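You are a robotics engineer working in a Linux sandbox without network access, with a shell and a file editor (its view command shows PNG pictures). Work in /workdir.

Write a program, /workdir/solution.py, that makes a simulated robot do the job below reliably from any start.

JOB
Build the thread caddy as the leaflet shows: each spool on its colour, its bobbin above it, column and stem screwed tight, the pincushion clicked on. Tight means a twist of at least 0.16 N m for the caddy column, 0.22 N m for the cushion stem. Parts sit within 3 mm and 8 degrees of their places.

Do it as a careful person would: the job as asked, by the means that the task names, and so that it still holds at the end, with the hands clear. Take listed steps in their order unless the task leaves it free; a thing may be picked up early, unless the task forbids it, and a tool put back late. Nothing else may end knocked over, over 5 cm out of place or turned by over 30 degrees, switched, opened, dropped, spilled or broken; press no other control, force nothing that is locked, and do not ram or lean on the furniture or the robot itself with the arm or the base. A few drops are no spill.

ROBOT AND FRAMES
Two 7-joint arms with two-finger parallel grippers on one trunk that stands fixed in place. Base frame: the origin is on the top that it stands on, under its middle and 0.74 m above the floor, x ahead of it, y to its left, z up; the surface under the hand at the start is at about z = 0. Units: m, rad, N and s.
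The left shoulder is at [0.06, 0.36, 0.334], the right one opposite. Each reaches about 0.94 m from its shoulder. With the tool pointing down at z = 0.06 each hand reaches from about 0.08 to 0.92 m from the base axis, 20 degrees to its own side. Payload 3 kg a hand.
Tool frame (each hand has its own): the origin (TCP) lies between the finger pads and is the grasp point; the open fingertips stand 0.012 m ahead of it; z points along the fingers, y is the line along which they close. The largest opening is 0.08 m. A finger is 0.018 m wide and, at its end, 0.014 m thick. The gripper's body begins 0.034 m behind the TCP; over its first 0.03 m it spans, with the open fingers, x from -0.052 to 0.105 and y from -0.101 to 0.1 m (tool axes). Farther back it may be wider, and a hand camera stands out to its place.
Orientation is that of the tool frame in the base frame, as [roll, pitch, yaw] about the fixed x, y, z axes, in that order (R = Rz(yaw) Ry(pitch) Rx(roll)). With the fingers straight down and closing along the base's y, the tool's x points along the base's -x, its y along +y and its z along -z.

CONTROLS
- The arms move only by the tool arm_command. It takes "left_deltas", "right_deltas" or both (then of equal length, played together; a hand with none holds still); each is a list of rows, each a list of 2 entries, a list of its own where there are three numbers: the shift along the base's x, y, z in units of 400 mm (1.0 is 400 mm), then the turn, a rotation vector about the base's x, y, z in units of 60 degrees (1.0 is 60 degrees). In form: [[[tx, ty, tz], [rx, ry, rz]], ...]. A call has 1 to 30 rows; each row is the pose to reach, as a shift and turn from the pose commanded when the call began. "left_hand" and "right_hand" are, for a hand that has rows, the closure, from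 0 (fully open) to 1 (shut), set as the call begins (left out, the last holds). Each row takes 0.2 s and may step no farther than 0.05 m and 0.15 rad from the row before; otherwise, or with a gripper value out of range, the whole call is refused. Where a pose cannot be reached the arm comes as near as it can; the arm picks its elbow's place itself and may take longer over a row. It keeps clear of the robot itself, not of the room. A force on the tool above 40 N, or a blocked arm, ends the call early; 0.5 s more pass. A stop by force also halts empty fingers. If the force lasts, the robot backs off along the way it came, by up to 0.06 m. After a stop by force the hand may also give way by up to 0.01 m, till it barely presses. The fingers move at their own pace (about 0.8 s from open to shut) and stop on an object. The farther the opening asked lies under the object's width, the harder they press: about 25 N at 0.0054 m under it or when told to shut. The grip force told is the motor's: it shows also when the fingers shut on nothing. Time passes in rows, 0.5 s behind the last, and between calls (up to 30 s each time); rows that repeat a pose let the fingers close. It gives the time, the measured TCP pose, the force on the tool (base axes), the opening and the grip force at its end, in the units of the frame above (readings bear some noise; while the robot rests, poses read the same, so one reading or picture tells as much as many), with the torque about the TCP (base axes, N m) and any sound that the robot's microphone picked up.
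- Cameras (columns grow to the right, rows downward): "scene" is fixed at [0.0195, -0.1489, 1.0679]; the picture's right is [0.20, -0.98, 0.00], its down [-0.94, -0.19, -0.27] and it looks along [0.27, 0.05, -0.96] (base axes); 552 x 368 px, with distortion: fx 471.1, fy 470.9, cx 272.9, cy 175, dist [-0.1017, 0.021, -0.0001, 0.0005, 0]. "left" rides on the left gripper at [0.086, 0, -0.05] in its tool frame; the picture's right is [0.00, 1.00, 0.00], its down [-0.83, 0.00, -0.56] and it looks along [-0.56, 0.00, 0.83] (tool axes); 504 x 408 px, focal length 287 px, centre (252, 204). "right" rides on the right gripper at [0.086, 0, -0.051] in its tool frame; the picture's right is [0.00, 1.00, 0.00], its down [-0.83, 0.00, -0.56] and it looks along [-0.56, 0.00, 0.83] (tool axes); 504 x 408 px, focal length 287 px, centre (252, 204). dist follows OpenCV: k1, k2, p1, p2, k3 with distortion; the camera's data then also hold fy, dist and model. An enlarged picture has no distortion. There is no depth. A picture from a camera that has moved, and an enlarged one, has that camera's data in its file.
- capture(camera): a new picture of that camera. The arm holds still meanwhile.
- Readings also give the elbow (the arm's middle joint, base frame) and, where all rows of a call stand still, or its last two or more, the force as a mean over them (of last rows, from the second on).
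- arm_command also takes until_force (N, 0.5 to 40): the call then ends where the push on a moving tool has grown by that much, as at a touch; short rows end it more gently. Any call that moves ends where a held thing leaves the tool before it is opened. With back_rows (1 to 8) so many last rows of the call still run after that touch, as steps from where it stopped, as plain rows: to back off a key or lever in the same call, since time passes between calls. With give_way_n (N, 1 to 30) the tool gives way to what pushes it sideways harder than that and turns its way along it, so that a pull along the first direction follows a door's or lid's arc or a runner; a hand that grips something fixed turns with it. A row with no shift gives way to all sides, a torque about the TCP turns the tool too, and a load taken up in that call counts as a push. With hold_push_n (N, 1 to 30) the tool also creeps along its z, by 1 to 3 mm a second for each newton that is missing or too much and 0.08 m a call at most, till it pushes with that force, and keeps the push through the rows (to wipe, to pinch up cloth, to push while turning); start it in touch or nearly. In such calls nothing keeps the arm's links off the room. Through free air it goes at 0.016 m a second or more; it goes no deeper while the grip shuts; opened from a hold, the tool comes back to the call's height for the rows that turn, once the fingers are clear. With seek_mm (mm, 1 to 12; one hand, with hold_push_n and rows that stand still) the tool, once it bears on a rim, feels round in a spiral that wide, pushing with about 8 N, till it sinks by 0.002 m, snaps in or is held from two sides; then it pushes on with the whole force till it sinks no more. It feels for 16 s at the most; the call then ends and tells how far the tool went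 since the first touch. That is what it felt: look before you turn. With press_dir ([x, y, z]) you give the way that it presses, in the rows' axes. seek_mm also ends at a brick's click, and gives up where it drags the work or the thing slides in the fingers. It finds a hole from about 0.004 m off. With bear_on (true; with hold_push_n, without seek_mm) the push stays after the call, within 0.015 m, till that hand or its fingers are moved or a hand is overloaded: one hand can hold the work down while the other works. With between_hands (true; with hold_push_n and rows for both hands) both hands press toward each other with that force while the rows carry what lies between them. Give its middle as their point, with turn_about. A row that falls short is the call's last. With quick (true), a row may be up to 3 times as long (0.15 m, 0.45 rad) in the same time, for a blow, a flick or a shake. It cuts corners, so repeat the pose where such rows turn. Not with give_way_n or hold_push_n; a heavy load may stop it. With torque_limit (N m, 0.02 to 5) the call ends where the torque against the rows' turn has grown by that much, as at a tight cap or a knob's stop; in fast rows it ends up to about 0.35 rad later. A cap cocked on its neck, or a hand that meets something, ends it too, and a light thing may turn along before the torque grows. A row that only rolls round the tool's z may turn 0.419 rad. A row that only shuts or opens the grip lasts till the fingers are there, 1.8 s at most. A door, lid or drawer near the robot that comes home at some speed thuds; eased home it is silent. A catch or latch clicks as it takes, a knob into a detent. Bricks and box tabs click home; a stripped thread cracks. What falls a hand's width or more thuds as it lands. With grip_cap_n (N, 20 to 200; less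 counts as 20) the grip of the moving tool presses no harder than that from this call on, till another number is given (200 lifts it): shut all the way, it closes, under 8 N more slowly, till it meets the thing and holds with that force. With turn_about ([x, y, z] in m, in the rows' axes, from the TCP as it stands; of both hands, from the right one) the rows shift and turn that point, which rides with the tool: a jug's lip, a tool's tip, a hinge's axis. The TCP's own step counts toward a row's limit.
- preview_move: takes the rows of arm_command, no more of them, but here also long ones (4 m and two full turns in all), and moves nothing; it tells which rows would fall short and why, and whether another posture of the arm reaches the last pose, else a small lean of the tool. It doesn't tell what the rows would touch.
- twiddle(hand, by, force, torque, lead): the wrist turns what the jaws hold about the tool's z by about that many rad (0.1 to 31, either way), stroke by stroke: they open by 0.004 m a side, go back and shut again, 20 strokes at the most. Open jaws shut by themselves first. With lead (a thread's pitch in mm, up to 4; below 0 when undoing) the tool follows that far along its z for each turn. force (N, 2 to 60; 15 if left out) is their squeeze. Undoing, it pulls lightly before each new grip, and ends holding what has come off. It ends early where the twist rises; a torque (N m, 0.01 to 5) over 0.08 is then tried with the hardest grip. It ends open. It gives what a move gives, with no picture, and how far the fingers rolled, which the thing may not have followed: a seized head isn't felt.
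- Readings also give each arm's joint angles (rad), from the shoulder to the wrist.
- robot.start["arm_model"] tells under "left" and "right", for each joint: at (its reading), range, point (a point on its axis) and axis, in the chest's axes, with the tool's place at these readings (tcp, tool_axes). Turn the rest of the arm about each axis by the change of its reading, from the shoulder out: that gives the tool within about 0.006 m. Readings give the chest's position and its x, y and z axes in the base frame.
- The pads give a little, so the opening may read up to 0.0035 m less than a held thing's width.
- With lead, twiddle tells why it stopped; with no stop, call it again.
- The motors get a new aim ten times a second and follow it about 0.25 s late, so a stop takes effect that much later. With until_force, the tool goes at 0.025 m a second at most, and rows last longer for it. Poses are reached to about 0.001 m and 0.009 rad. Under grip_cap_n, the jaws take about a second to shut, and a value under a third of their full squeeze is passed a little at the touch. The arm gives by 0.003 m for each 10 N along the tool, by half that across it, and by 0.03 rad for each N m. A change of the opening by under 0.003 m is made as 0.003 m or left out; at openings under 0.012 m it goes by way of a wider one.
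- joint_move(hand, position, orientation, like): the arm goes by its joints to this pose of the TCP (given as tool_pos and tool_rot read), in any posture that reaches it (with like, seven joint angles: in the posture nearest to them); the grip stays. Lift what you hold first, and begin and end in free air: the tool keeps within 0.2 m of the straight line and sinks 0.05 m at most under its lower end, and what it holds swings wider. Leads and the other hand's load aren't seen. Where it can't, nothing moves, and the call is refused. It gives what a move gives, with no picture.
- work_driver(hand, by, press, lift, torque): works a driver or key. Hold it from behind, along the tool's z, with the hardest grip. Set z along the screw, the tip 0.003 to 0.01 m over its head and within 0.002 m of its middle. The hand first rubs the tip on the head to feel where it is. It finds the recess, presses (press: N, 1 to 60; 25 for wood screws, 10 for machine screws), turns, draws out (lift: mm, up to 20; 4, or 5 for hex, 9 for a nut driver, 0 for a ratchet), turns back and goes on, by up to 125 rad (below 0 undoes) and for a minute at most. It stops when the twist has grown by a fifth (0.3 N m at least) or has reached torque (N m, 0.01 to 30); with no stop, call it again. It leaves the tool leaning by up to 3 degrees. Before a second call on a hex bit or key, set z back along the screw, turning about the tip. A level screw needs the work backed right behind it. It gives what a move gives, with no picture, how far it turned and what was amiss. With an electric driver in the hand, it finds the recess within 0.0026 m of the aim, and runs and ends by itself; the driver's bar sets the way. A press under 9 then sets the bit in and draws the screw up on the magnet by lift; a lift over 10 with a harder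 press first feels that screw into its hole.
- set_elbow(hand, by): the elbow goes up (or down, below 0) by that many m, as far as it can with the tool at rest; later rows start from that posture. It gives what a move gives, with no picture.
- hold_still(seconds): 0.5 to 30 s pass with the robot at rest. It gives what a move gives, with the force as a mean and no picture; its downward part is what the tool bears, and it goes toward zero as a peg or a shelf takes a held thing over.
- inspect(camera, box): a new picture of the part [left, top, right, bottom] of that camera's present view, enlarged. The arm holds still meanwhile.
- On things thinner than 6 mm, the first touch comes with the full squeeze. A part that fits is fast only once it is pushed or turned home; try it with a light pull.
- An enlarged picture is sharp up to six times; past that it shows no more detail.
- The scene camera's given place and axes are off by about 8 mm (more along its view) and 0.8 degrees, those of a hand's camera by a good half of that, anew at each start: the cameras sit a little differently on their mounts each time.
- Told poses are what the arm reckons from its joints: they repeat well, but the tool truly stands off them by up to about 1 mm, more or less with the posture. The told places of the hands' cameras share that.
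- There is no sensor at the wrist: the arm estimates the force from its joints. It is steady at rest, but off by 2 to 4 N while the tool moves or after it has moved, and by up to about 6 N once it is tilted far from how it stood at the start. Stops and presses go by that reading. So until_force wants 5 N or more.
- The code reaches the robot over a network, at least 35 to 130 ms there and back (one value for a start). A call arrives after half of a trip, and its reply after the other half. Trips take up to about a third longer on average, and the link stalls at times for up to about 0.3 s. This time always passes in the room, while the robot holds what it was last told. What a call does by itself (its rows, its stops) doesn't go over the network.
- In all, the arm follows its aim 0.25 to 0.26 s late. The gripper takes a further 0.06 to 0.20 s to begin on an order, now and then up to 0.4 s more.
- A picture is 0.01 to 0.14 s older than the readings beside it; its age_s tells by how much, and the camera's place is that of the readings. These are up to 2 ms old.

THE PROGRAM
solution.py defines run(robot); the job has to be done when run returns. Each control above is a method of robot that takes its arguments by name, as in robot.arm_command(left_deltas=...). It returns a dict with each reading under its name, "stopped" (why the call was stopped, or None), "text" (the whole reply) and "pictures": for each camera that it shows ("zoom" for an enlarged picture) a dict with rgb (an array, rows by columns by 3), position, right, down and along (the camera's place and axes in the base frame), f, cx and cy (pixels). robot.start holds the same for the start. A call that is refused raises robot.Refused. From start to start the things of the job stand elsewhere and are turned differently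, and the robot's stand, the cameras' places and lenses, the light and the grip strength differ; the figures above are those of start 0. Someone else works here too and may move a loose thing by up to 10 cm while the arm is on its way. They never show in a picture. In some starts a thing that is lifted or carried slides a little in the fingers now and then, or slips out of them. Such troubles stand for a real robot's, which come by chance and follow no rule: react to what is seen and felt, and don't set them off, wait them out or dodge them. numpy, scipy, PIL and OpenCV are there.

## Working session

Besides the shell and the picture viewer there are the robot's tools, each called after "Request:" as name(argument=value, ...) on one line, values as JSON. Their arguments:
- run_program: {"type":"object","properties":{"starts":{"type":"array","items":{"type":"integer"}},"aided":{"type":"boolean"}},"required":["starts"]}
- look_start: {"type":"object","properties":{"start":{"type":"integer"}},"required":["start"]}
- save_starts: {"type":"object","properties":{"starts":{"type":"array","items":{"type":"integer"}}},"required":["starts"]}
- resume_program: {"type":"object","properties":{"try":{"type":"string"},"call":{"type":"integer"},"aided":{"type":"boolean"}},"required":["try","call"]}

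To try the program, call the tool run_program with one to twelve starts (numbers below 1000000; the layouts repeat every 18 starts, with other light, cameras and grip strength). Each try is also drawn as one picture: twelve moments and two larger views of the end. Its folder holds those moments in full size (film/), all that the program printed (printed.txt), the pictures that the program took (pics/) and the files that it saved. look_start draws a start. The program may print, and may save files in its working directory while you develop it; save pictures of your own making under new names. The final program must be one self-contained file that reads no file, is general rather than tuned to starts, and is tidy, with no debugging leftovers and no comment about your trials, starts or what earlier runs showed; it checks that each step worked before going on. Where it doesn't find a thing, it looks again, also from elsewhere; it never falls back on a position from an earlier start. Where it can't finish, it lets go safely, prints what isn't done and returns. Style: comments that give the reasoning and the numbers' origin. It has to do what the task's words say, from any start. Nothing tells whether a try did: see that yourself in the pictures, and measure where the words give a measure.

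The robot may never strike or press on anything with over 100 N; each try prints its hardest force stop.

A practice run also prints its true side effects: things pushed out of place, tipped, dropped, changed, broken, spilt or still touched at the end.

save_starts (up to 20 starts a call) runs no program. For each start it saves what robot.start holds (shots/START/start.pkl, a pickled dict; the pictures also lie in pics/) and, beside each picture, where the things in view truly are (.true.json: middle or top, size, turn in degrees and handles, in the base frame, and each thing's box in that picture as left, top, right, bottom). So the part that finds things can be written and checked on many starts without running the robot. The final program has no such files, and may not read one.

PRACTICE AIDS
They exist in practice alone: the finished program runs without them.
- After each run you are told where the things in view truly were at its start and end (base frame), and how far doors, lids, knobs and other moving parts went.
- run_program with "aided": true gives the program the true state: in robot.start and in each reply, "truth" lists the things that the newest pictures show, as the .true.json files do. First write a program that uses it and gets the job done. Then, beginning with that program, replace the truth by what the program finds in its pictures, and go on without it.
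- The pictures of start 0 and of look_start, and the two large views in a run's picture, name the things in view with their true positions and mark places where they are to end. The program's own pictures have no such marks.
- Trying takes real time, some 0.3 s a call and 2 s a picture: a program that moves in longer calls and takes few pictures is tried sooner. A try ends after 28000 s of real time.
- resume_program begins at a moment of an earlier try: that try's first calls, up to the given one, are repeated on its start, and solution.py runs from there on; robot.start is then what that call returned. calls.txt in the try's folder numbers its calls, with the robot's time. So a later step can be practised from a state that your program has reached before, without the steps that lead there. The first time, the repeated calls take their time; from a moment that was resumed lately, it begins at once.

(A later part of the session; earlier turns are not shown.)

```bash
cd /workdir && cat src/00_head* src/10_shapes* src/20_view*
```

```text
"""Builds the thread caddy in the leaflet's order: column, five spools, their
bobbins, tier, stem, three spools, their bobbins, pincushion.

All parts are turned shapes, so one tool measures them all: the edges of a
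part's model are fitted to an enlarged picture of a hand camera. A held part and
the pin that it goes on are measured by the same camera from the same place, so
the errors of the camera's mount and of the arm's reckoning cancel.
"""
import copy
import itertools
from contextlib import contextmanager
from dataclasses import dataclass, replace

import cv2
import numpy as np
from scipy.optimize import least_squares, linear_sum_assignment
from scipy.spatial.distance import cdist
from scipy.spatial.transform import Rotation

MM = 0.001
X, Y, Z = np.eye(3)
CORNERS = np.array(list(itertools.product((0, 1), repeat=3)))
HANDS = ("left", "right")


class Setback(Exception):
    """A step did not work out; the table is looked over and the step planned anew."""


class Detour(Setback):
    """A setback that disturbed nothing, so that planning anew is enough."""


# ---------------------------------------------------------------- geometry

def spin(axis, angle):
    """Rotation matrix about a unit axis; one for each angle if given many."""
    k = np.array([[0, -axis[2], axis[1]], [axis[2], 0, -axis[0]], [-axis[1], axis[0], 0]])
    a = np.asarray(angle, float)[..., None, None]
    return np.eye(3) + np.sin(a) * k + (1 - np.cos(a)) * (k @ k)


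def turn(vector):
    return Rotation.from_rotvec(vector).as_matrix()


def rotvec(matrix):
    return Rotation.from_matrix(matrix).as_rotvec()


def apply(matrix, vector):
    return (matrix @ np.asarray(vector)[..., None])[..., 0]


def flip(matrix):
    return np.swapaxes(matrix, -1, -2)


def dot(a, b):
    return np.einsum("...i,...i->...", a, b)


def norm(v):
    return np.sqrt(dot(v, v))


def unit(v):
    return v / np.maximum(norm(v), 1e-12)[..., None]


def wrap(angle):
    return (angle + np.pi) % (2 * np.pi) - np.pi


def bearing(v):
    return np.arctan2(v[1], v[0])


def toward(angle):
    return np.array([np.cos(angle), np.sin(angle), 0.0])


def at_height(point, z):
    return np.array([point[0], point[1], z])


def shortest_turn(a, b):
    """The least rotation that takes unit vector a to unit vector b."""
    axis = np.cross(a, b)
    if norm(axis) < 1e-9:
        axis = np.cross(a, X if abs(a[0]) < 0.9 else Y)
    return spin(unit(axis), np.arccos(np.clip(a @ b, -1, 1)))


class Pose:
    """A place p and axes R (columns); a * b is b as seen from a's parent frame."""

    def __init__(self, p, R=None):
        self.p = np.array(p, float)
        self.R = np.eye(3) if R is None else np.array(R, float)

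    def __mul__(self, other):
        return Pose(self.p + self.R @ other.p, self.R @ other.R)

    def __call__(self, points):
        return np.asarray(points) @ self.R.T + self.p

    def inverse(self):
        return Pose(-self.R.T @ self.p, self.R.T)

    def local(self, points):
        return (np.asarray(points) - self.p) @ self.R

    def shifted(self, by):
        return Pose(self.p + by, self.R)

    def nudged(self, six):
        """Shifted and turned about its own origin, in the parent's axes."""
        return Pose(self.p + six[:3], turn(six[3:]) @ self.R)

    @property
    def axis(self):
        return self.R[:, 2]

    @property
    def lean(self):
        return np.arccos(np.clip(self.R[2, 2], -1, 1))


def hand_axes(heading, pitch=0.0):
    """Fingers down, the hand camera facing the heading; a positive pitch tips
    the fingers that way too, which lowers the camera."""
    return spin(Z, heading) @ spin(Y, np.pi - pitch)


# ---------------------------------------------------------------- the parts

class Solid:
    """A turned piece. The profile is (radius, height) in mm from the bottom up;
    rings are its sharp edges and colour borders; `at` is its axis in the part."""

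    def __init__(self, profile, rings=(), at=(0, 0, 0)):
        self.r, self.h = np.array(profile, float).T * MM
        self.at = np.array(at, float)
        # Other corners of the profile show only where they form the outline.
        closed = np.array([(0, profile[0][1]), *profile, (0, profile[-1][1])], float)
        faces = np.diff(closed, axis=0)[:, ::-1] * [1, -1]
        self.circles = [(np.array(ring) * MM, None) for ring in rings] + [
            (np.array(corner) * MM, faces[i:i + 2]) for i, corner in enumerate(profile) if i and corner not in rings]

    def edges(self, eye, step):
        """Points and tangents of its rings and of its outline as seen from eye."""
        eye = eye - self.at
        points, tangents = [], []
        for (r, h), faces in self.circles:
            a = np.linspace(0, 2 * np.pi, max(12, int(2 * np.pi * r / step)), endpoint=False)
            if faces is not None:
                facing = faces @ np.array([eye[0] * np.cos(a) + eye[1] * np.sin(a) - r, eye[2] - h + 0 * a])
                a = a[facing[0] * facing[1] < 0]
            points.append(np.c_[r * np.cos(a), r * np.sin(a), h + 0 * a])
            tangents.append(np.c_[-np.sin(a), np.cos(a), 0 * a])
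        for r0, h0, r1, h1 in zip(self.r, self.h, self.r[1:], self.h[1:]):
            if h1 - h0 < 2 * MM:
                continue
            # A cone's outline lies where its normal is square to the line of sight.
            cosine = (r0 + (r1 - r0) / (h1 - h0) * (eye[2] - h0)) / max(norm(eye[:2]), 1e-6)
            if abs(cosine) < 1:
                n = max(1, int(np.hypot(h1 - h0, r1 - r0) / step))
                for a in bearing(eye) + np.arccos(cosine) * np.array([-1, 1]):
                    line = (r1 - r0) * toward(a) + (h1 - h0) * Z
                    points.append(r0 * toward(a) + h0 * Z + np.outer((np.arange(n) + 0.5) / n, line))
                    tangents.append(np.tile(unit(line), (n, 1)))
        return np.vstack(points) + self.at, np.vstack(tangents)

    def hides(self, points, eye, grow):
        """Which points it covers from eye. A line of sight can enter it only
        next to a profile height or where it passes closest to the axis."""
        points = points - self.at
        ray = eye - self.at - points
        rise = np.where(np.abs(ray[:, 2:]) < 1e-6, 1e-6, ray[:, 2:])
        levels = np.r_[self.h - 0.2 * MM, self.h + 0.2 * MM]
        closest = -dot(points[:, :2], ray[:, :2]) / np.maximum(dot(ray[:, :2], ray[:, :2]), 1e-12)
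        t = np.clip(np.c_[(levels - points[:, 2:]) / rise, closest], 0.002, 1)
        q = points[:, None] + t[..., None] * ray[:, None]
        inside = norm(q[..., :2]) < np.interp(q[..., 2], self.h, self.r) + grow
        return np.any(inside & (q[..., 2] > self.h[0] + 0.1 * MM) & (q[..., 2] < self.h[-1] - 0.1 * MM), 1)

    def skin(self, step):
        """Points all over its surface."""
        r, h = np.r_[0, self.r, 0], np.r_[self.h[0], self.h, self.h[-1]]
        profile = np.vstack([np.linspace(a, b, int(norm(b - a) / step) + 1, endpoint=False)
                             for a, b in zip(np.c_[r, h], np.c_[r, h][1:])])
        return np.vstack([circle(r, h, int(2 * np.pi * r / step) + 1) for r, h in profile]) + self.at


class Rim:
    """A tray's rim, 270 by 250 mm, 12 mm high and 4 mm wide."""
    half, h = np.array([0.135, 0.125]), np.array([0.0, 0.012])
    r = half

    def sides(self, step, inset, end):
        points, tangents = [], []
        for axis, sign in itertools.product((0, 1), (-1, 1)):
            along = np.arange(end - self.half[1 - axis], self.half[1 - axis] - end, step)
            points.append(np.outer(along, np.eye(3)[1 - axis]) + sign * (self.half[axis] - inset) * np.eye(3)[axis])
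            tangents.append(np.tile(np.eye(3)[1 - axis], (len(along), 1)))
        return np.vstack(points) + self.h[1] * Z, np.vstack(tangents)

    def edges(self, eye, step):
        return self.sides(step, 0, 0.015)

    def hides(self, points, eye, grow):
        return np.zeros(len(points), bool)

    def skin(self, step):
        """3 mm lower than it is, for the fingertips may rest on it to take a bobbin out of a corner."""
        return np.vstack([self.sides(step, inset, 0)[0] for inset in (0, 4 * MM)]) - 3 * MM * Z


def circle(radius, height, n=16):
    a = np.linspace(0, 2 * np.pi, n, endpoint=False)
    return np.c_[radius * np.cos(a), radius * np.sin(a), np.full(n, height)]


def peg(at):
    return Solid([(2.5, 0), (2.5, 66), (1.3, 68)], [(12.5, 0)], at)


def peg_circle(colours, radius, z):
    """The pegs go round anticlockwise in this order, the first at the part's -x."""
    return {c: radius * toward(np.pi + 2 * np.pi * i / len(colours)) + z * Z for i, c in enumerate(colours)}


# Sizes were measured by triangulation with calibrated hand cameras. The order
# of the colours is the leaflet's, and so is blue above red.
BASE_TOP, COLUMN_TOP, TIER_TOP, HUB_TOP, CAP_TOP = 0.022, 0.088, 0.010, 0.026, 0.078
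PEG_LENGTH, SPOOL_LENGTH = 0.068, 0.050
LOWER = peg_circle(("red", "orange", "yellow", "green", "teal"), 0.053, BASE_TOP)
UPPER = peg_circle(("blue", "purple", "pink"), 0.045, TIER_TOP)
COLOURS = (*LOWER, *UPPER)

SHAPES = {
    "spool": [Solid([(14.5, 0), (14.5, 3), (12.5, 5), (14, 6), (14, 44), (12.5, 45), (14.5, 47), (14.5, 50)],
                    [(3, 0), (14.5, 0), (14.5, 3), (14, 6), (14, 44), (14.5, 47), (14.5, 50), (3, 50)])],
    "bobbin": [Solid([(10.25, 0), (10.25, 1), (9.7, 1), (9.7, 10.7), (10.25, 10.7), (10.25, 11.7)],
                     [(3, 0), (10.25, 0), (10.25, 1), (10.25, 10.7), (10.25, 11.7), (3, 11.7)])],
    "column": [Solid([(15.5, 0), (15.5, 9), (11.7, 16), (13.4, 30), (13.4, 52), (11.7, 74), (15.2, 80),
                      (15.2, 88), (3.9, 88), (3.9, 120), (2.6, 122)],
                     [(15.5, 0), (15.2, 80), (15.2, 88), (3.9, 88), (2.6, 122)])],
    "stem": [Solid([(14, 0), (14, 9), (10.5, 15), (12.3, 26), (12.3, 55), (10.7, 63), (24, 72), (24, 78),
                    (6, 78), (6, 84), (4.2, 86)], [(14, 0), (24, 72), (24, 78), (6, 78), (4.2, 86)])],
    "cushion": [Solid([(23, 0), (23, 9), (24.7, 16), (23.6, 23), (18.5, 30), (11.5, 33), (1, 34)],
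                      [(23, 0), (23, 9)])],
    "tier": [Solid([(64, 0), (64, 8), (62, 10), (14, 10), (14, 26)], [(64, 0), (64, 8), (14, 26), (4.25, 26)]),
             *map(peg, UPPER.values())],
    "base": [Solid([(78, 0), (78, 12), (74, 15), (74, 20), (72, 22), (4, 22), (4, 30), (2.8, 31)],
                   [(78, 12), (74, 15), (72, 22), (2.8, 31)]), *map(peg, LOWER.values())],
    "tray": [Rim()],
}
# The height (mm) of the outline by which each is known from above.
FACES = {"spool": 50, "bobbin": 11.7, "column": 88, "stem": 78, "cushion": 16, "tier": 9, "base": 21, "tray": 12}
# Red, green and blue as the hand cameras see each colour, the strongest scaled to 1.
TINTS = {"red": (1, .40, .38), "orange": (1, .60, .34), "yellow": (1, .83, .35), "green": (.70, 1, .58),
         "teal": (.52, 1, .94), "blue": (.55, .67, 1), "purple": (.88, .60, 1), "pink": (1, .66, .70)}


class Part:
    """A thing on the table. It belongs at `seat` on its anchor, over a pin that
    stands `pin` high above that seat."""

    def __init__(self, kind, colour=None, anchor=None, seat=None, pin=None):
        self.kind, self.colour, self.anchor, self.seat, self.pin = kind, colour, anchor, seat, pin
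        self.name = f"{colour} {kind}" if colour else kind
        self.solids = SHAPES[kind]
        self.radius, self.length = self.solids[0].r.max(), self.solids[0].h[-1]
        self.face, self.middle = FACES[kind] * MM, self.length / 2 * Z
        self.skin = np.vstack([s.skin(5 * MM) for s in self.solids])
        self.pose = None  # middle of its underside, z along its axis; None while lost or held
        self.fitted = False

    @property
    def home(self):
        return self.anchor.pose * Pose(self.seat)

    @property
    def on_pin(self):
        return self.pose is not None and self.apart(self.pose, self.home) < 7 * MM

    @property
    def keyed(self):
        """Whether a turn about its own axis shows: it has pegs."""
        return len(self.solids) > 1

    def rests_on(self, piece):
        return self is piece or (self.anchor is not None and self.anchor.rests_on(piece))

    def apart(self, a, b):
        """How far apart two of its poses are."""
        points = self.skin if self.keyed else np.outer((0, self.length), Z)
        return norm(a(points) - b(points)).max()

    def at(self, pose):
        twin = copy.copy(self)
        twin.pose = pose
        return twin

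    def hides(self, points, eye, pose, grow):
        points, eye = pose.local(points), pose.local(eye)
        return np.any([s.hides(points, eye, grow) for s in self.solids], 0)

    def covers(self, point):
        """Whether the point lies over or under it."""
        ends = self.pose(np.outer(np.linspace(0, self.length, 9), Z))
        return norm((ends - point)[:, :2]).min() < self.radius

    def edges(self, pose, eye, step):
        """Its visible edge points and their tangents, in its own axes."""
        points, tangents = map(np.vstack, zip(*[s.edges(pose.local(eye), step) for s in self.solids]))
        seen = ~self.hides(pose(points), eye, pose, -0.15 * MM)
        return points[seen], tangents[seen]


def finger_boxes(gap):
    """The two fingers as boxes (low and high corner) in tool axes: pad, then the wider shank."""
    boxes = []
    for y0, y1, z0, z1, x in ((0, 0.015, -0.008, 0.012, 0.009), (0.008, 0.027, -0.04, -0.007, 0.011)):
        for side in (-1, 1):
            low, high = sorted((side * (gap / 2 + y0), side * (gap / 2 + y1)))
            boxes.append(((-x, low, z0), (x, high, z1)))
    return np.array(boxes)


# ---------------------------------------------------------------- measuring in pictures

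class View:
    """A picture with the camera's pose, corrected by the hand's calibrated mount."""

    def __init__(self, picture, hand, tool, gap, mount):
        self.rgb, self.hand, self.tool, self.gap = picture["rgb"], hand, tool, gap
        self.f = picture["f"]
        self.centre = np.array([picture["cx"], picture["cy"]]) - 0.5  # pixel i is centred on i + 0.5
        self.size = np.array(self.rgb.shape[1::-1])
        axes = Rotation.from_matrix(np.c_[picture["right"], picture["down"], picture["along"]]).as_matrix()
        self.told = Pose(picture["position"], axes)
        self.set_mount(mount)
        # On a log scale an edge is as strong in shade as in the light.
        self.log = cv2.GaussianBlur(np.log(self.rgb.astype(np.float32) + 25), (0, 0), 1.0)
        self._field = None

    def set_mount(self, mount):
        self.camera = self.told * Pose(mount[:3], turn(mount[3:]))
        self.eye = self.camera.p

    def project(self, points):
        q = self.camera.local(points)
        return self.centre + self.f * q[..., :2] / np.maximum(q[..., 2:], 1e-3)

    def ray(self, pixel):
        q = (np.asarray(pixel, float) - self.centre) / self.f
        return unit(np.concatenate([q, np.ones_like(q[..., :1])], -1) @ self.camera.R.T)

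    def on_level(self, pixel, z):
        ray = self.ray(pixel)
        return self.eye + ray * (z - self.eye[2]) / np.minimum(ray[..., 2:], -1e-3)

    def pixel_size(self, points):
        return np.maximum(self.camera.local(points)[..., 2], 1e-3) / self.f

    def shows(self, points, others=()):
        """Which points lie in the picture and are covered by neither a finger nor one of the others."""
        pixel = self.project(points)
        seen = np.all((pixel > 4) & (pixel < self.size - 5), -1) & (self.camera.local(points)[..., 2] > 0.02)
        eye = self.tool.local(self.eye)
        ray = self.tool.local(points) - eye + 1e-9
        for low, high in finger_boxes(self.gap):
            a, b = (low - 1.5 * MM - eye) / ray, (high + 1.5 * MM - eye) / ray
            enter, leave = np.minimum(a, b).max(-1), np.maximum(a, b).min(-1)
            seen &= (enter > leave) | (enter > 1)
        for other in others:
            seen[seen] = ~other.hides(points[seen], self.eye, other.pose, 0.8 * MM)
        return seen

    def colours(self, points):
        return sample(self.rgb, self.project(points)).astype(float)

    @property
    def field(self):
        if self._field is None:
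            self._field = edge_field(self.log)
        return self._field


def sample(image, pixels):
    """Bilinear samples at an array of pixel places (column, row) of any shape."""
    flat = np.asarray(pixels, np.float32).reshape(-1, 2)
    rows = np.pad(flat, ((0, 64 - len(flat) % 64), (0, 0))).reshape(-1, 64, 2)
    out = cv2.remap(image, rows, None, cv2.INTER_LINEAR, borderMode=cv2.BORDER_REPLICATE)
    return out.reshape(-1, *image.shape[2:])[:len(flat)].reshape(*np.shape(pixels)[:-1], *image.shape[2:])


def edge_field(log):
    """Each pixel's edge direction as a doubled angle, of length 1 at a clear edge
    and 0 on a plain face. Texture averages out in it and contrast does not count."""
    gx, gy = (cv2.Sobel(log, -1, *order, ksize=3, scale=1 / 8) for order in ((1, 0), (0, 1)))
    xx, xy, yy = dot(gx, gx), dot(gx, gy), dot(gy, gy)
    return np.dstack([xx - yy, 2 * xy]) / (xx + yy + 0.025 ** 2)[..., None]


def doubled(normals):
    return np.stack([normals[..., 0] ** 2 - normals[..., 1] ** 2, 2 * normals[..., 0] * normals[..., 1]], -1)


def outline(view, part, pose, others=()):
    """The part's edges that the view shows: points in the part, pixels, normals in the picture."""
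    step = max(1.0 * MM, 3 * view.pixel_size(pose.p))
    points, tangents = part.edges(pose, view.eye, step)
    seen = view.shows(pose(points), others)
    points, tangents = points[seen], tangents[seen]
    pixels = view.project(pose(points))
    along = unit(view.project(pose(points + 0.1 * MM * tangents)) - pixels)
    return points, pixels, along[:, ::-1] * [1, -1]


def agreement(view, part, pose, others=()):
    """How well the picture's edges bear out this pose: near 0 by chance, 0.5 to 0.9 if right."""
    _, pixels, normals = outline(view, part, pose, others)
    return dot(sample(view.field, pixels), doubled(normals)).mean() if len(pixels) >= 12 else 0.0


def evidence(view, part, pose, shifts, others):
    """For each shift of the pose, the agreement above chance summed along the outline.
    Unlike the mean, it does not favour a pose that hides its faint edges."""
    points, pixels, normals = outline(view, part, pose, others)
    once = np.unique(np.round(pixels / 4), axis=0, return_index=True)[1]
    pixels = view.project(pose(points[once]) + shifts[:, None])
    return (dot(sample(view.field, pixels), doubled(normals[once])) - 0.2).sum(1)


def match(view, part, pose, window, others=()):
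    """For each model point the nearest clear edge along its normal, within the window (m)."""
    points, pixels, normals = outline(view, part, pose, others)
    if not len(points):
        return points, pixels, normals
    reach = max(2.0, window / view.pixel_size(pose(points.mean(0))))
    offsets = np.arange(-np.ceil(reach) - 1, np.ceil(reach) + 1.1, 0.5)
    across = pixels[:, None] + offsets[:, None] * normals[:, None]
    along = normals[:, None, ::-1] * [1, -1]
    profile = sum(sample(view.log, across + k * along) for k in (-1, 0, 1)) / 3
    slope = norm(profile[:, 2:] - profile[:, :-2])
    before, here, after = slope[:, :-2], slope[:, 1:-1], slope[:, 2:]
    offsets = offsets[2:-2]
    merit = (here >= before) * (here > after) * here / (here + 0.04) * np.exp(-0.7 * (offsets / reach) ** 2)
    row, best = np.arange(len(points)), merit.argmax(1)
    a, b, c = before[row, best], here[row, best], after[row, best]
    found = offsets[best] + 0.25 * (a - c) / np.minimum(a - 2 * b + c, -1e-9)
    good = merit[row, best] > 0.22
    return points[good], (pixels + found[:, None] * normals)[good], normals[good]


def misses(view, pose, matches):
    """Distances (m) between the model's edges and the picture's."""
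    points, pixels, normals = matches
    return dot(view.project(pose(points)) - pixels, normals) * view.pixel_size(pose(points))


def fit(views, part, guess, spread, others=(), prior=None, axes=np.eye(3), window=1.5 * MM):
    """Refines a pose until the model's edges lie on the pictures'. spread gives,
    in the given axes, how far each shift and turn may be expected from prior."""
    prior = prior or guess
    scale = np.kron(np.eye(2), axes) * np.asarray(spread)
    pose = guess
    for width in np.geomspace(window, 0.4 * MM, 5):
        found = [match(v, part, pose, width, others) for v in views]
        count = sum(len(m[0]) for m in found)
        if count < 10:
            break
        for _ in range(3):
            error = np.concatenate([misses(v, pose, m) for v, m in zip(views, found)])
            slopes = np.array([np.concatenate([misses(v, pose.nudged(1e-5 * e), m) for v, m in zip(views, found)])
                               - error for e in np.eye(6)]).T / 1e-5
            # Neighbouring points err alike, so all together count as 30 of 0.1 mm each.
            weight = 30 / count / (0.1 * MM) ** 2 / (1 + (error / (0.3 * width)) ** 2) ** 2
            off = np.r_[pose.p - prior.p, rotvec(pose.R @ prior.R.T)]
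            J = slopes @ scale
            normal = J.T @ (weight[:, None] * J) + np.eye(6)
            pose = prior.nudged(scale @ np.linalg.solve(normal, J.T @ (weight * (slopes @ off - error))))
    return pose


def measure(view, part, expected, guesses, shifts, spread, others=(), axes=np.eye(3)):
    """The pose that the picture bears out best. Edges lie so close together that a fit can
    lock on the wrong ones, so it starts from the likeliest of all guesses and shifts."""
    rated = []
    for guess in guesses:
        merits = evidence(view, part, guess, shifts, others)
        rated.append((merits.max(), guess.shifted(shifts[merits.argmax()])))
    starts = [expected, *(pose for _, pose in sorted(rated, key=lambda r: -r[0])[:4])]
    poses = [fit([view], part, start, spread, others, expected, axes, 0.8 * MM) for start in starts]
    merits = [evidence(view, part, pose, np.zeros((1, 3)), others)[0] for pose in poses]
    merits[0] *= 1.04  # in a close call, nothing has moved
    return poses[np.argmax(merits)]


def lattice(reach, *steps):
    """All shifts that are whole numbers of these step vectors, each out to the reach."""
    counts = [np.arange(-(reach // norm(step)), reach // norm(step) + 1) for step in steps]
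    return np.stack(np.meshgrid(*counts), -1).reshape(-1, len(steps)) @ np.array(steps)
```

```bash
cd /workdir && cat src/30_find* src/40_chain* src/50_scene*
```

```text
# ---------------------------------------------------------------- finding things

def search(view, part, rests, count):
    """Hints (score, pose) where the part may rest in one of these attitudes. The
    picture is laid flat on the level of the part's top outline, where that outline
    has the same shape everywhere, and is correlated with it."""
    level = rests[0](part.face * Z if abs(rests[0].axis[2]) > 0.9 else part.middle)[2]
    height = view.eye[2] - level
    size = max(0.5 * MM, 0.9 * height / view.f, part.radius / 45)
    corners = view.on_level(CORNERS[:4, 1:] * view.size, level)[:, :2]
    low = np.maximum(corners.min(0), view.eye[:2] - 1.4 * height)
    shape = ((np.minimum(corners.max(0), view.eye[:2] + 1.4 * height) - low) / size).astype(int)
    if shape.min() < 8:
        return []
    lens = np.array([[view.f, 0, view.centre[0]], [0, view.f, view.centre[1]], [0, 0, 1]])
    warp = lens @ view.camera.R.T @ np.c_[size * X, size * Y, np.r_[low, level] - view.eye]
    smooth = cv2.GaussianBlur(view.log, (0, 0), max(0.1, 0.5 * size * view.f / height - 0.4))
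    flat = cv2.warpPerspective(smooth, warp, tuple(shape), flags=cv2.INTER_LINEAR | cv2.WARP_INVERSE_MAP,
                               borderValue=(np.nan,) * 3)
    field, scores = np.nan_to_num(edge_field(flat)), []
    for rest in rests:
        points, tangents = part.edges(rest, 10 * Z, size / 2)
        on_level = np.abs(rest(points)[:, 2] - level) < 3.5 * MM
        points, tangents = rest(points[on_level])[:, :2], unit((tangents[on_level] @ rest.R.T)[:, :2])
        n = int(np.abs(points).max() / size) + 2
        cell = np.round(points / size).astype(int) + n
        stencil = np.zeros((2 * n + 1, 2 * n + 1, 2), np.float32)
        np.add.at(stencil, (cell[:, 1], cell[:, 0]), -doubled(tangents) / len(points))
        scores.append(cv2.matchTemplate(np.pad(field, ((n, n), (n, n), (0, 0))), stencil, cv2.TM_CCORR))
    best, which = np.max(scores, 0), np.argmax(scores, 0)
    apart = np.ones((int(part.radius / size) | 1,) * 2)
    peaks = np.argwhere((best == cv2.dilate(best, apart)) & (best > 0.2))
    peaks = peaks[np.argsort(-best[tuple(peaks.T)])[:count]]
    return [(best[i, j], rests[which[i, j]].shifted(np.r_[low + size * np.array([j, i]), 0])) for i, j in peaks]


def support(views, part, pose, others):
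    """The agreement of the better half of the views that show enough of the part."""
    scores = np.array([agreement(v, part, pose, others) for v in views])
    scores = np.sort(scores[scores != 0])[::-1]
    return scores[:len(scores) // 2 + 1].mean() if len(scores) else 0.0


def confirm(views, part, pose, others):
    """Refines a rough pose in all the views that show it; gives its support and the pose."""
    showing = [v for v in views if v.shows(pose(part.middle)[None])[0]]
    near = [o for o in others if norm(o.pose.p - pose.p) < 0.2]
    pose = fit(showing, part, pose, [4 * MM, 4 * MM, 2 * MM, 0, 0, 0.15], near, window=3 * MM)
    return support(showing, part, pose, near), pose


def find(views, part, rests, others, count=1):
    """The best borne-out poses (support, pose) of things of this shape, clear of the others."""
    clusters = []
    for score, pose in sorted((h for v in views for h in search(v, part, rests, 2 * count + 4)), key=lambda h: -h[0]):
        if not any(o.covers(pose(part.middle)) for o in others):
            near = [c for c in clusters if norm(c[1](part.middle) - pose(part.middle)) < part.radius / 2]
            if near:
                near[0][0] += score
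            else:
                clusters.append([score, pose])
    found = []
    for _, pose in sorted(clusters, key=lambda c: -c[0])[:count + 5]:
        found.append(confirm(views, part, pose, others))
    found.sort(key=lambda f: -f[0])
    middles = [pose(part.middle) for _, pose in found]
    return [f for i, f in enumerate(found) if all(norm(middles[i] - m) > part.radius for m in middles[:i])][:count]


def upright(yaws=(0,), z=0.002):
    return [Pose(z * Z, spin(Z, yaw)) for yaw in yaws]


def fallen(part):
    """The ways in which it can lie after a fall: on its side, or the cushion on its dome."""
    if part.kind == "cushion":
        return [Pose((0.002 + part.length) * Z, spin(X, np.pi))]
    # It lies on its two widest rings, so the stem's cap lifts its axis by 8 degrees.
    slope, yaws = (0.14 if part.kind == "stem" else 0.0), np.radians(np.arange(0, 180 if part.colour else 360, 10))
    poses = [Pose(0 * Z, spin(Z, yaw) @ spin(Y, np.pi / 2 - slope)) for yaw in yaws]
    return [resting(part, pose.shifted(-pose(part.middle)), 0.002) for pose in poses]


def resting(part, pose, level):
    return pose.shifted((level - pose(part.skin)[:, 2].min()) * Z)


def tint(views, points, normals, others=()):
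    """The median colour at points of a surface, from the views that face them
    well enough, scaled so that brightness drops out."""
    rgb = [np.zeros((0, 3))]
    for view in views:
        facing = points[dot(unit(view.eye - points), normals) > 0.3]
        rgb.append(view.colours(facing[view.shows(facing, others)]))
    rgb = np.vstack(rgb)
    return np.median(rgb / (rgb.max(1, keepdims=True) + 1), 0) if len(rgb) else np.full(3, np.nan)


def thread_tint(views, part, pose, others):
    """A bobbin's ends have its colour; a spool shows it only on its side."""
    if part.kind == "bobbin":
        points = np.vstack([circle(6.7 * MM, h) for h in (0, part.length)])
        normals = np.repeat([-Z, Z], len(points) // 2, 0)
    else:
        points = np.vstack([circle(14 * MM, h * MM) for h in (16, 22, 28, 34)])
        normals = unit(points * [1, 1, 0])
    return tint(views, pose(points), normals @ pose.R.T, others)


def unlike(tints, colours):
    """A table of how unlike each tint is to each colour. Sheen whitens a thread
    by its angle to the camera, so the hue counts for more than the saturation."""
    def code(rgb):
        chroma = np.asarray(rgb) @ np.array([[1, 0], [-0.5, 0.866], [-0.5, -0.866]])
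        return np.c_[unit(chroma), norm(chroma)]
    return np.nan_to_num(norm(code(tints)[:, None] - code([TINTS[c] for c in colours])) ** 2, nan=1.0)


def by_dots(views, pose, pegs):
    """A base or tier fits its outline at several turns; the dots' colours tell the right one."""
    tints = [tint(views, pose(at + circle(8 * MM, 0)), Z) for at in pegs.values()]
    misfit = [np.trace(unlike(np.roll(tints, -k, 0), pegs)) for k in range(len(pegs))]
    return pose * Pose(0 * Z, spin(Z, 2 * np.pi * np.argmin(misfit) / len(pegs)))


def calibrate(views, base):
    """The error of a hand camera's mount, from its pictures of the base: the shift
    and turn for which they all show the base in one place. Also gives that place."""
    sightings = []
    for view in views:
        for score, pose in search(view, base, [Pose(0 * Z, base.pose.R)], 1):
            if score > 0.45 and norm(pose.p - base.pose.p) < 0.04:
                pose = fit([view], base, pose, [0.01, 0.01, 0.01, 0.02, 0.02, 0.05], window=3 * MM)
                if agreement(view, base, pose) > 0.55:
                    sightings.append((view, match(view, base, pose, 0.5 * MM)))

    def errors(x):
        # A view is good to a thousandth of its distance; the task gives the mounts' errors as 5 mm and 0.5 degrees.
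        pose = base.pose.nudged(np.r_[x[6:9], 0, 0, x[9]])
        for view, _ in sightings:
            view.set_mount(x[:6])
        seen = [misses(view, pose, m) * np.sqrt(6 / len(m[0])) / (0.001 * norm(view.told.p - base.pose.p))
                for view, m in sightings]
        return np.concatenate([*seen, x[:3] / (5 * MM), x[3:6] / 0.009, [pose.p[2] / (0.5 * MM)]])

    x = least_squares(errors, np.zeros(10), x_scale=1e-3).x
    for view in views:
        view.set_mount(x[:6])
    return x[:6], base.pose.nudged(np.r_[x[6:9], 0, 0, x[9]])


# ---------------------------------------------------------------- the arms' shape and reach

def angle_about(axis, a, b):
    return np.arctan2(dot(np.cross(a, b), axis), dot(a, b) - dot(a, axis) * dot(b, axis))


def two_turns(k1, k2, a, b, branch):
    """Angles for which spin(k1) spin(k2) a = b (Paden and Kahan's second problem)."""
    c, n = k1 @ k2, np.cross(k1, k2)
    u = (dot(b, k1) - c * dot(a, k2)) / (1 - c * c)
    v = (dot(a, k2) - c * dot(b, k1)) / (1 - c * c)
    w = branch * np.sqrt((dot(a, a) - u * u - v * v - 2 * u * v * c) / (n @ n))
    between = u[..., None] * k1 + v[..., None] * k2 + w[..., None] * n
    return angle_about(k1, between, b), angle_about(k2, a, between)


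class Chain:
    """An arm's kinematics, from the joint axes that robot.start tells."""

    def __init__(self, start, hand):
        model, chest = start["arm_model"][hand], np.array(start["chest position"])
        self.at = np.array(model["at"])
        self.low, self.high = np.array(model["range"]).T
        self.points, self.axes = np.array(model["point"]) + chest, unit(np.array(model["axis"]))
        self.tool = Pose(model["tcp"] + chest, Rotation.from_matrix(np.array(model["tool_axes"]).T).as_matrix())
        self.shoulder = self.points[1]

    def forward(self, q):
        """TCP, tool axes and joint points for one posture or many."""
        R, t, joints = np.eye(3), np.zeros(q.shape[:-1] + (3,)), []
        for i in range(7):
            joints.append(apply(R, self.points[i]) + t)
            R = R @ spin(self.axes[i], q[..., i] - self.at[i])
            t = joints[-1] - apply(R, self.points[i])
        return apply(R, self.tool.p) + t, R @ self.tool.R, np.stack(joints, -2)

    def pose(self, q):
        return Pose(*self.forward(q)[:2])

    def postures(self, pose):
        """All postures for a tool pose. Once the last joint is chosen, the wrist's
        place fixes the elbow angle and the other joints follow in closed form."""
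        last, wrist_branch, shoulder_branch = (
            g.ravel() for g in np.meshgrid(np.linspace(self.low[6], self.high[6], 200), [1, -1], [1, -1]))
        S, E, W, F = self.points[[1, 3, 5, 6]]
        k = self.axes
        R7 = pose.R @ self.tool.R.T
        R6 = R7 @ spin(k[6], self.at[6] - last)
        wrist = pose.p + R7 @ (F - self.tool.p) + apply(R6, W - F)
        a, b = S - E, W - E
        bend = angle_about(k[3], a, b)
        with np.errstate(invalid="ignore"):
            d4 = np.sign(bend) * np.arccos((a @ a + b @ b - norm(wrist - S) ** 2) / (2 * norm(a) * norm(b))) - bend
            R4 = spin(k[3], d4)
            d5, d6 = two_turns(k[4], k[5], apply(flip(R6), S - wrist), apply(flip(R4), a) - b, wrist_branch)
            R3 = R6 @ flip(R4 @ spin(k[4], d5) @ spin(k[5], d6))
            d1, d2 = two_turns(k[0], k[1], k[2], apply(R3, k[2]), shoulder_branch)
            d3 = angle_about(k[2], k[3], apply(flip(spin(k[0], d1) @ spin(k[1], d2)) @ R3, k[3]))
        middle = (self.low + self.high) / 2
        q = middle + wrap(np.c_[d1, d2, d3, d4, d5, d6, last - self.at[6]] + self.at - middle)
        return q[self.slack(q) > 0.06]

    def slack(self, q):
        return np.minimum(q - self.low, self.high - q).min(-1)

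    def strain(self, q):
        """0 for a relaxed posture: elbow up, wrist not rolled over, joints off their stops."""
        near_stop = np.clip(0.3 - np.minimum(q - self.low, self.high - q), 0, None)
        return 0.5 * q[..., 2] ** 2 + 0.2 * q[..., 4] ** 2 + 40 * (near_stop ** 2).sum(-1)

    def follow(self, q, pose):
        """The posture for the pose that is nearest to q; None if the arm would have to swing round."""
        postures = self.postures(pose)
        apart = norm(postures - q)
        return postures[apart.argmin()] if len(postures) and apart.min() < 1.2 else None

    def balls(self, q):
        """The links as balls (x, y, z, radius): the first seven are shoulder and upper
        arm, then come elbow, forearm and wrist. The joints' housings stand out sideways."""
        _, R, joints = self.forward(q)
        S, knuckle, E, W, F = joints[[1, 2, 3, 5, 6]]
        across, turned = [], np.eye(3)
        for axis, angle in zip(self.axes, q - self.at):
            across.append(turned @ axis)
            turned = turned @ spin(axis, angle)
        limbs = ((S - 0.072 * across[1], S + 0.072 * across[1], 0.058, 3), (0.75 * S + 0.25 * knuckle, knuckle, 0.06, 4),
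                 (E - 0.055 * across[3], E + 0.055 * across[3], 0.058, 2), (E, W + 0.078 * across[5], 0.053, 7),
                 (0.5 * (E + W), W, 0.05, 4), (F - 0.107 * R[:, 2], F, 0.048, 3))
        return np.array([(*(a + (b - a) * k / (n - 1)), r) for a, b, r, n in limbs for k in range(n)])


# The hand in tool axes, measured in side views: palm, the box on its back,
# the camera, the camera's bar and the wrist's flange with its handle.
HAND_BOXES = np.array([[(-0.020, -0.101, -0.105), (0.020, 0.101, -0.034)],
                       [(-0.052, -0.016, -0.085), (-0.020, 0.016, -0.045)],
                       [(0.072, -0.020, -0.085), (0.108, 0.020, -0.050)],
                       [(0.020, -0.008, -0.100), (0.080, 0.008, -0.064)],
                       [(-0.045, -0.105, -0.160), (0.045, 0.105, -0.100)]])
AMPLE = 0.04  # more room than this makes no difference


def hand_boxes(gap):
    return np.vstack([HAND_BOXES, finger_boxes(gap)])


def lowest(tool, boxes):
    return (tool.p[2] + np.where(CORNERS, boxes[:, 1:], boxes[:, :1]) @ tool.R[2]).min()


def clearance(tool, boxes, balls, floor=-1.0):
    """Least distance, up to AMPLE, from boxes in tool axes to the balls and the floor."""
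    bottom = lowest(tool, boxes)
    balls = balls[balls[:, 2] + balls[:, 3] > bottom - AMPLE]
    centres = np.ascontiguousarray(tool.local(balls[:, :3]).T, np.float32)
    middle, half = boxes.mean(1).astype(np.float32), ((boxes[:, 1] - boxes[:, 0]) / 2).astype(np.float32)
    outside = np.maximum(np.abs(centres - middle[..., None]) - half[..., None], 0)
    distance = np.sqrt(np.einsum("bin,bin->bn", outside, outside).min(0)) - balls[:, 3]
    return min(bottom - floor, distance.min(initial=AMPLE))


def gap_between(a, b):
    """Least distance, up to AMPLE, between two sets of balls."""
    b = b[b[:, 2] + b[:, 3] > (a[:, 2] - a[:, 3]).min() - AMPLE]
    return (cdist(a[:, :3], b[:, :3]) - a[:, 3:] - b[:, 3]).min(initial=AMPLE)


def as_balls(points, radius=0.0):
    return np.c_[points, np.full(len(points), radius)]


# ---------------------------------------------------------------- what stands on the table

TRAY_FLOOR = 0.004
FOUND = 0.5  # support; a part that is there has 0.6 to 0.9, a chance likeness up to 0.4
# The robot's own fixed parts: the camera post with its foot and cross bar, and the arms' pedestals.
POST = np.vstack([as_balls(Solid([(60, 0), (60, 70)]).skin(0.01)),
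                  as_balls(np.linspace((-0.1, 0, 0.1), (0.06, 0, 0.1), 9), 0.04),
                  as_balls(np.linspace((-0.01, 0, 0.12), (-0.14, 0, 0.65), 19), 0.045)])
PEDESTAL = np.vstack([as_balls(Solid([(78, 0), (78, 140), (62, 165), (62, 330)], at=(0.004, 0, 0)).skin(0.01)),
                      as_balls(np.array(list(itertools.product(np.linspace(-0.15, 0.01, 17), (-0.087, 0.087),
                                                               (0.008, 0.02)))), 0.008),
                      as_balls(np.linspace((-0.1, 0, 0.03), (-0.03, 0, 0.05), 5), 0.07)])
# Room that the hands leave free, in a tray's axes: behind the left one for the leaflet
# (A3, leaning back at 60 degrees), beside the right one for the heap of cloth.
LEAFLET_ROOM = np.array([(0.15 + 0.5 * s + max(0, s - 0.3), y, 0.87 * min(s, 0.3))
                         for s in np.arange(0, 0.4, 0.012) for y in np.arange(-0.26, 0.35, 0.015)])
CLOTH_ROOM = Solid([(125, 0), (115, 30), (65, 115)], at=(0.105, -0.28, 0)).skin(0.012)


class Scene:
    def __init__(self):
        self.base = Part("base")
        self.base.fitted = True
        column = Part("column", None, self.base, BASE_TOP * Z, 0.009)
        self.tier = Part("tier", None, column, COLUMN_TOP * Z, 0.034)
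        stem = Part("stem", None, self.tier, HUB_TOP * Z, 0.008)
        cushion = Part("cushion", None, stem, CAP_TOP * Z, 0.008)

        def threads(anchor, pegs):
            return [Part(kind, colour, anchor, pegs[colour] + z * Z, PEG_LENGTH - z)
                    for kind, z in (("spool", 0), ("bobbin", SPOOL_LENGTH)) for colour in reversed(pegs)]

        self.parts = [column, *threads(self.base, LOWER), self.tier, stem, *threads(self.tier, UPPER), cushion]
        self.trays, self.surveyed = [], False
        self.fixed = POST

    def things(self, but=None):
        return [p for p in (self.base, *self.parts) if p.pose is not None and p is not but]

    def near(self, point, but=None):
        """The things that could cover this point from a camera."""
        return [p for p in self.things(but) if norm((p.pose.p - point)[:2]) < 0.15 + p.radius]

    def balls(self, but=None):
        return np.vstack([self.fixed, *(as_balls(p.pose(p.skin)) for p in self.things(but) + self.trays)])

    def floor(self, point):
        inside = any(np.all(np.abs(t.pose.local(point)[:2]) < Rim.half) for t in self.trays)
        return TRAY_FLOOR if inside else 0.0

    @property
    def safe_level(self):
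        """Hands travel above every loose part, since someone may have moved one."""
        if not self.surveyed:
            return 0.29  # the leaflet is the tallest thing
        return max((p.skin[:, 2].max() for p in self.parts if not p.fitted), default=0.05)

    def move_caddy(self, piece, pose):
        """Takes a new measure of one piece of the caddy. All of it shifts along; what rests on the piece turns too."""
        old = piece.pose
        turned = spin(Z, bearing(pose.R[:, 0]) - bearing(old.R[:, 0]))
        for part in self.things():
            if part.fitted:
                R = turned if part.rests_on(piece) else np.eye(3)
                part.pose = Pose(pose.p + R @ (part.pose.p - old.p), R @ part.pose.R)

    def find_base(self, views):
        """Finds the base anew, in the one view that shows it best: until the cameras are
        calibrated, views don't agree. If spools hide its dots, it is taken to have turned the least."""
        base, rests = self.base, upright(np.radians(np.arange(0, 72, 6)), 0)
        score, pose, view = max(((*f, v) for v in views for f in find([v], base, rests, [])),
                                key=lambda f: f[0], default=(0, None, None))
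        if score < FOUND:
            raise Setback("the base is not to be seen")
        pose = Pose(at_height(pose.p, 0), pose.R)
        if any(p.fitted for p in self.parts if p.colour):
            pose = min((pose * Pose(0 * Z, spin(Z, k * 2 * np.pi / 5)) for k in range(5)),
                       key=lambda p: base.apart(p, base.pose))
        else:
            pose = by_dots([view], pose, LOWER)
        base.pose = base.pose or pose
        self.move_caddy(base, pose)

    def check(self, views, wanted):
        """Measures the base and the loose parts again, and forgets the places of those that are gone."""
        score, pose = confirm(views, self.base, self.base.pose, self.things(self.base))
        if score > FOUND:
            self.move_caddy(self.base, Pose(at_height(pose.p, 0), pose.R))
        else:
            self.find_base(views)
        for part in self.things():
            if not part.fitted:
                score, pose = confirm(views, part, part.pose, self.things(part))
                part.pose = Pose(at_height(pose.p, part.pose.p[2]), pose.R) if score > FOUND else None
        if wanted and (wanted.pose is None or wanted.on_pin):
            # It may have left the fingers over its pin and slid down.
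            score, pose = confirm(views, wanted, wanted.home, self.things(wanted))
            wanted.pose = pose if score > FOUND else wanted.pose

    def find_parts(self, views, parts, standing):
        """Looks for these parts, standing or else fallen; the large ones first."""
        for kind in ("tier", "stem", "column", "cushion", "spool", "bobbin"):
            wanted = [p for p in parts if p.kind == kind and p.pose is None]
            if not wanted or (kind == "tier" and not standing):
                continue
            rests = upright(np.radians(np.arange(0, 120, 8)) if kind == "tier" else (0,)) if standing else fallen(wanted[0])
            # The cushion's plain round outline needs more support: a few other things have one like it.
            poses = [pose for score, pose in find(views, wanted[0], rests, self.things(), len(wanted))
                     if score > (0.75 if kind == "cushion" else FOUND)]
            pairs = list(zip(poses, wanted))
            if poses and wanted[0].colour:
                twins = [wanted[0].at(pose) for pose in poses]
                tints = [thread_tint(views, t, t.pose, [o for o in self.things() + twins if o is not t]) for t in twins]
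                chosen = linear_sum_assignment(unlike(tints, [p.colour for p in wanted]))
                pairs = [(poses[i], wanted[j]) for i, j in zip(*chosen)]
            for pose, part in pairs:
                pose = resting(part, pose, self.floor(pose(part.middle)))
                part.pose = by_dots(views, pose, UPPER) if kind == "tier" else pose

    def find_trays(self, views):
        """The leaflet's print can pass for a tray, but only the trays flank the base."""
        tray, yaw = Part("tray"), bearing(self.base.pose.R[:, 0])
        found = find(views, tray, upright(yaw + np.radians(np.arange(-25, 26, 2.5)), 0), [self.base], 4)
        for side, room in ((1, LEAFLET_ROOM), (-1, CLOTH_ROOM)):
            for score, pose in found:
                ahead, beside, _ = self.base.pose.local(pose.p)
                if score > 0.6 and abs(ahead) < 0.2 and 0.15 < side * beside < 0.45:
                    self.trays.append(tray.at(Pose(at_height(pose.p, 0), pose.R)))
                    self.fixed = np.vstack([self.fixed, as_balls(pose(room), 3 * MM)])
                    break
        self.surveyed = True
```

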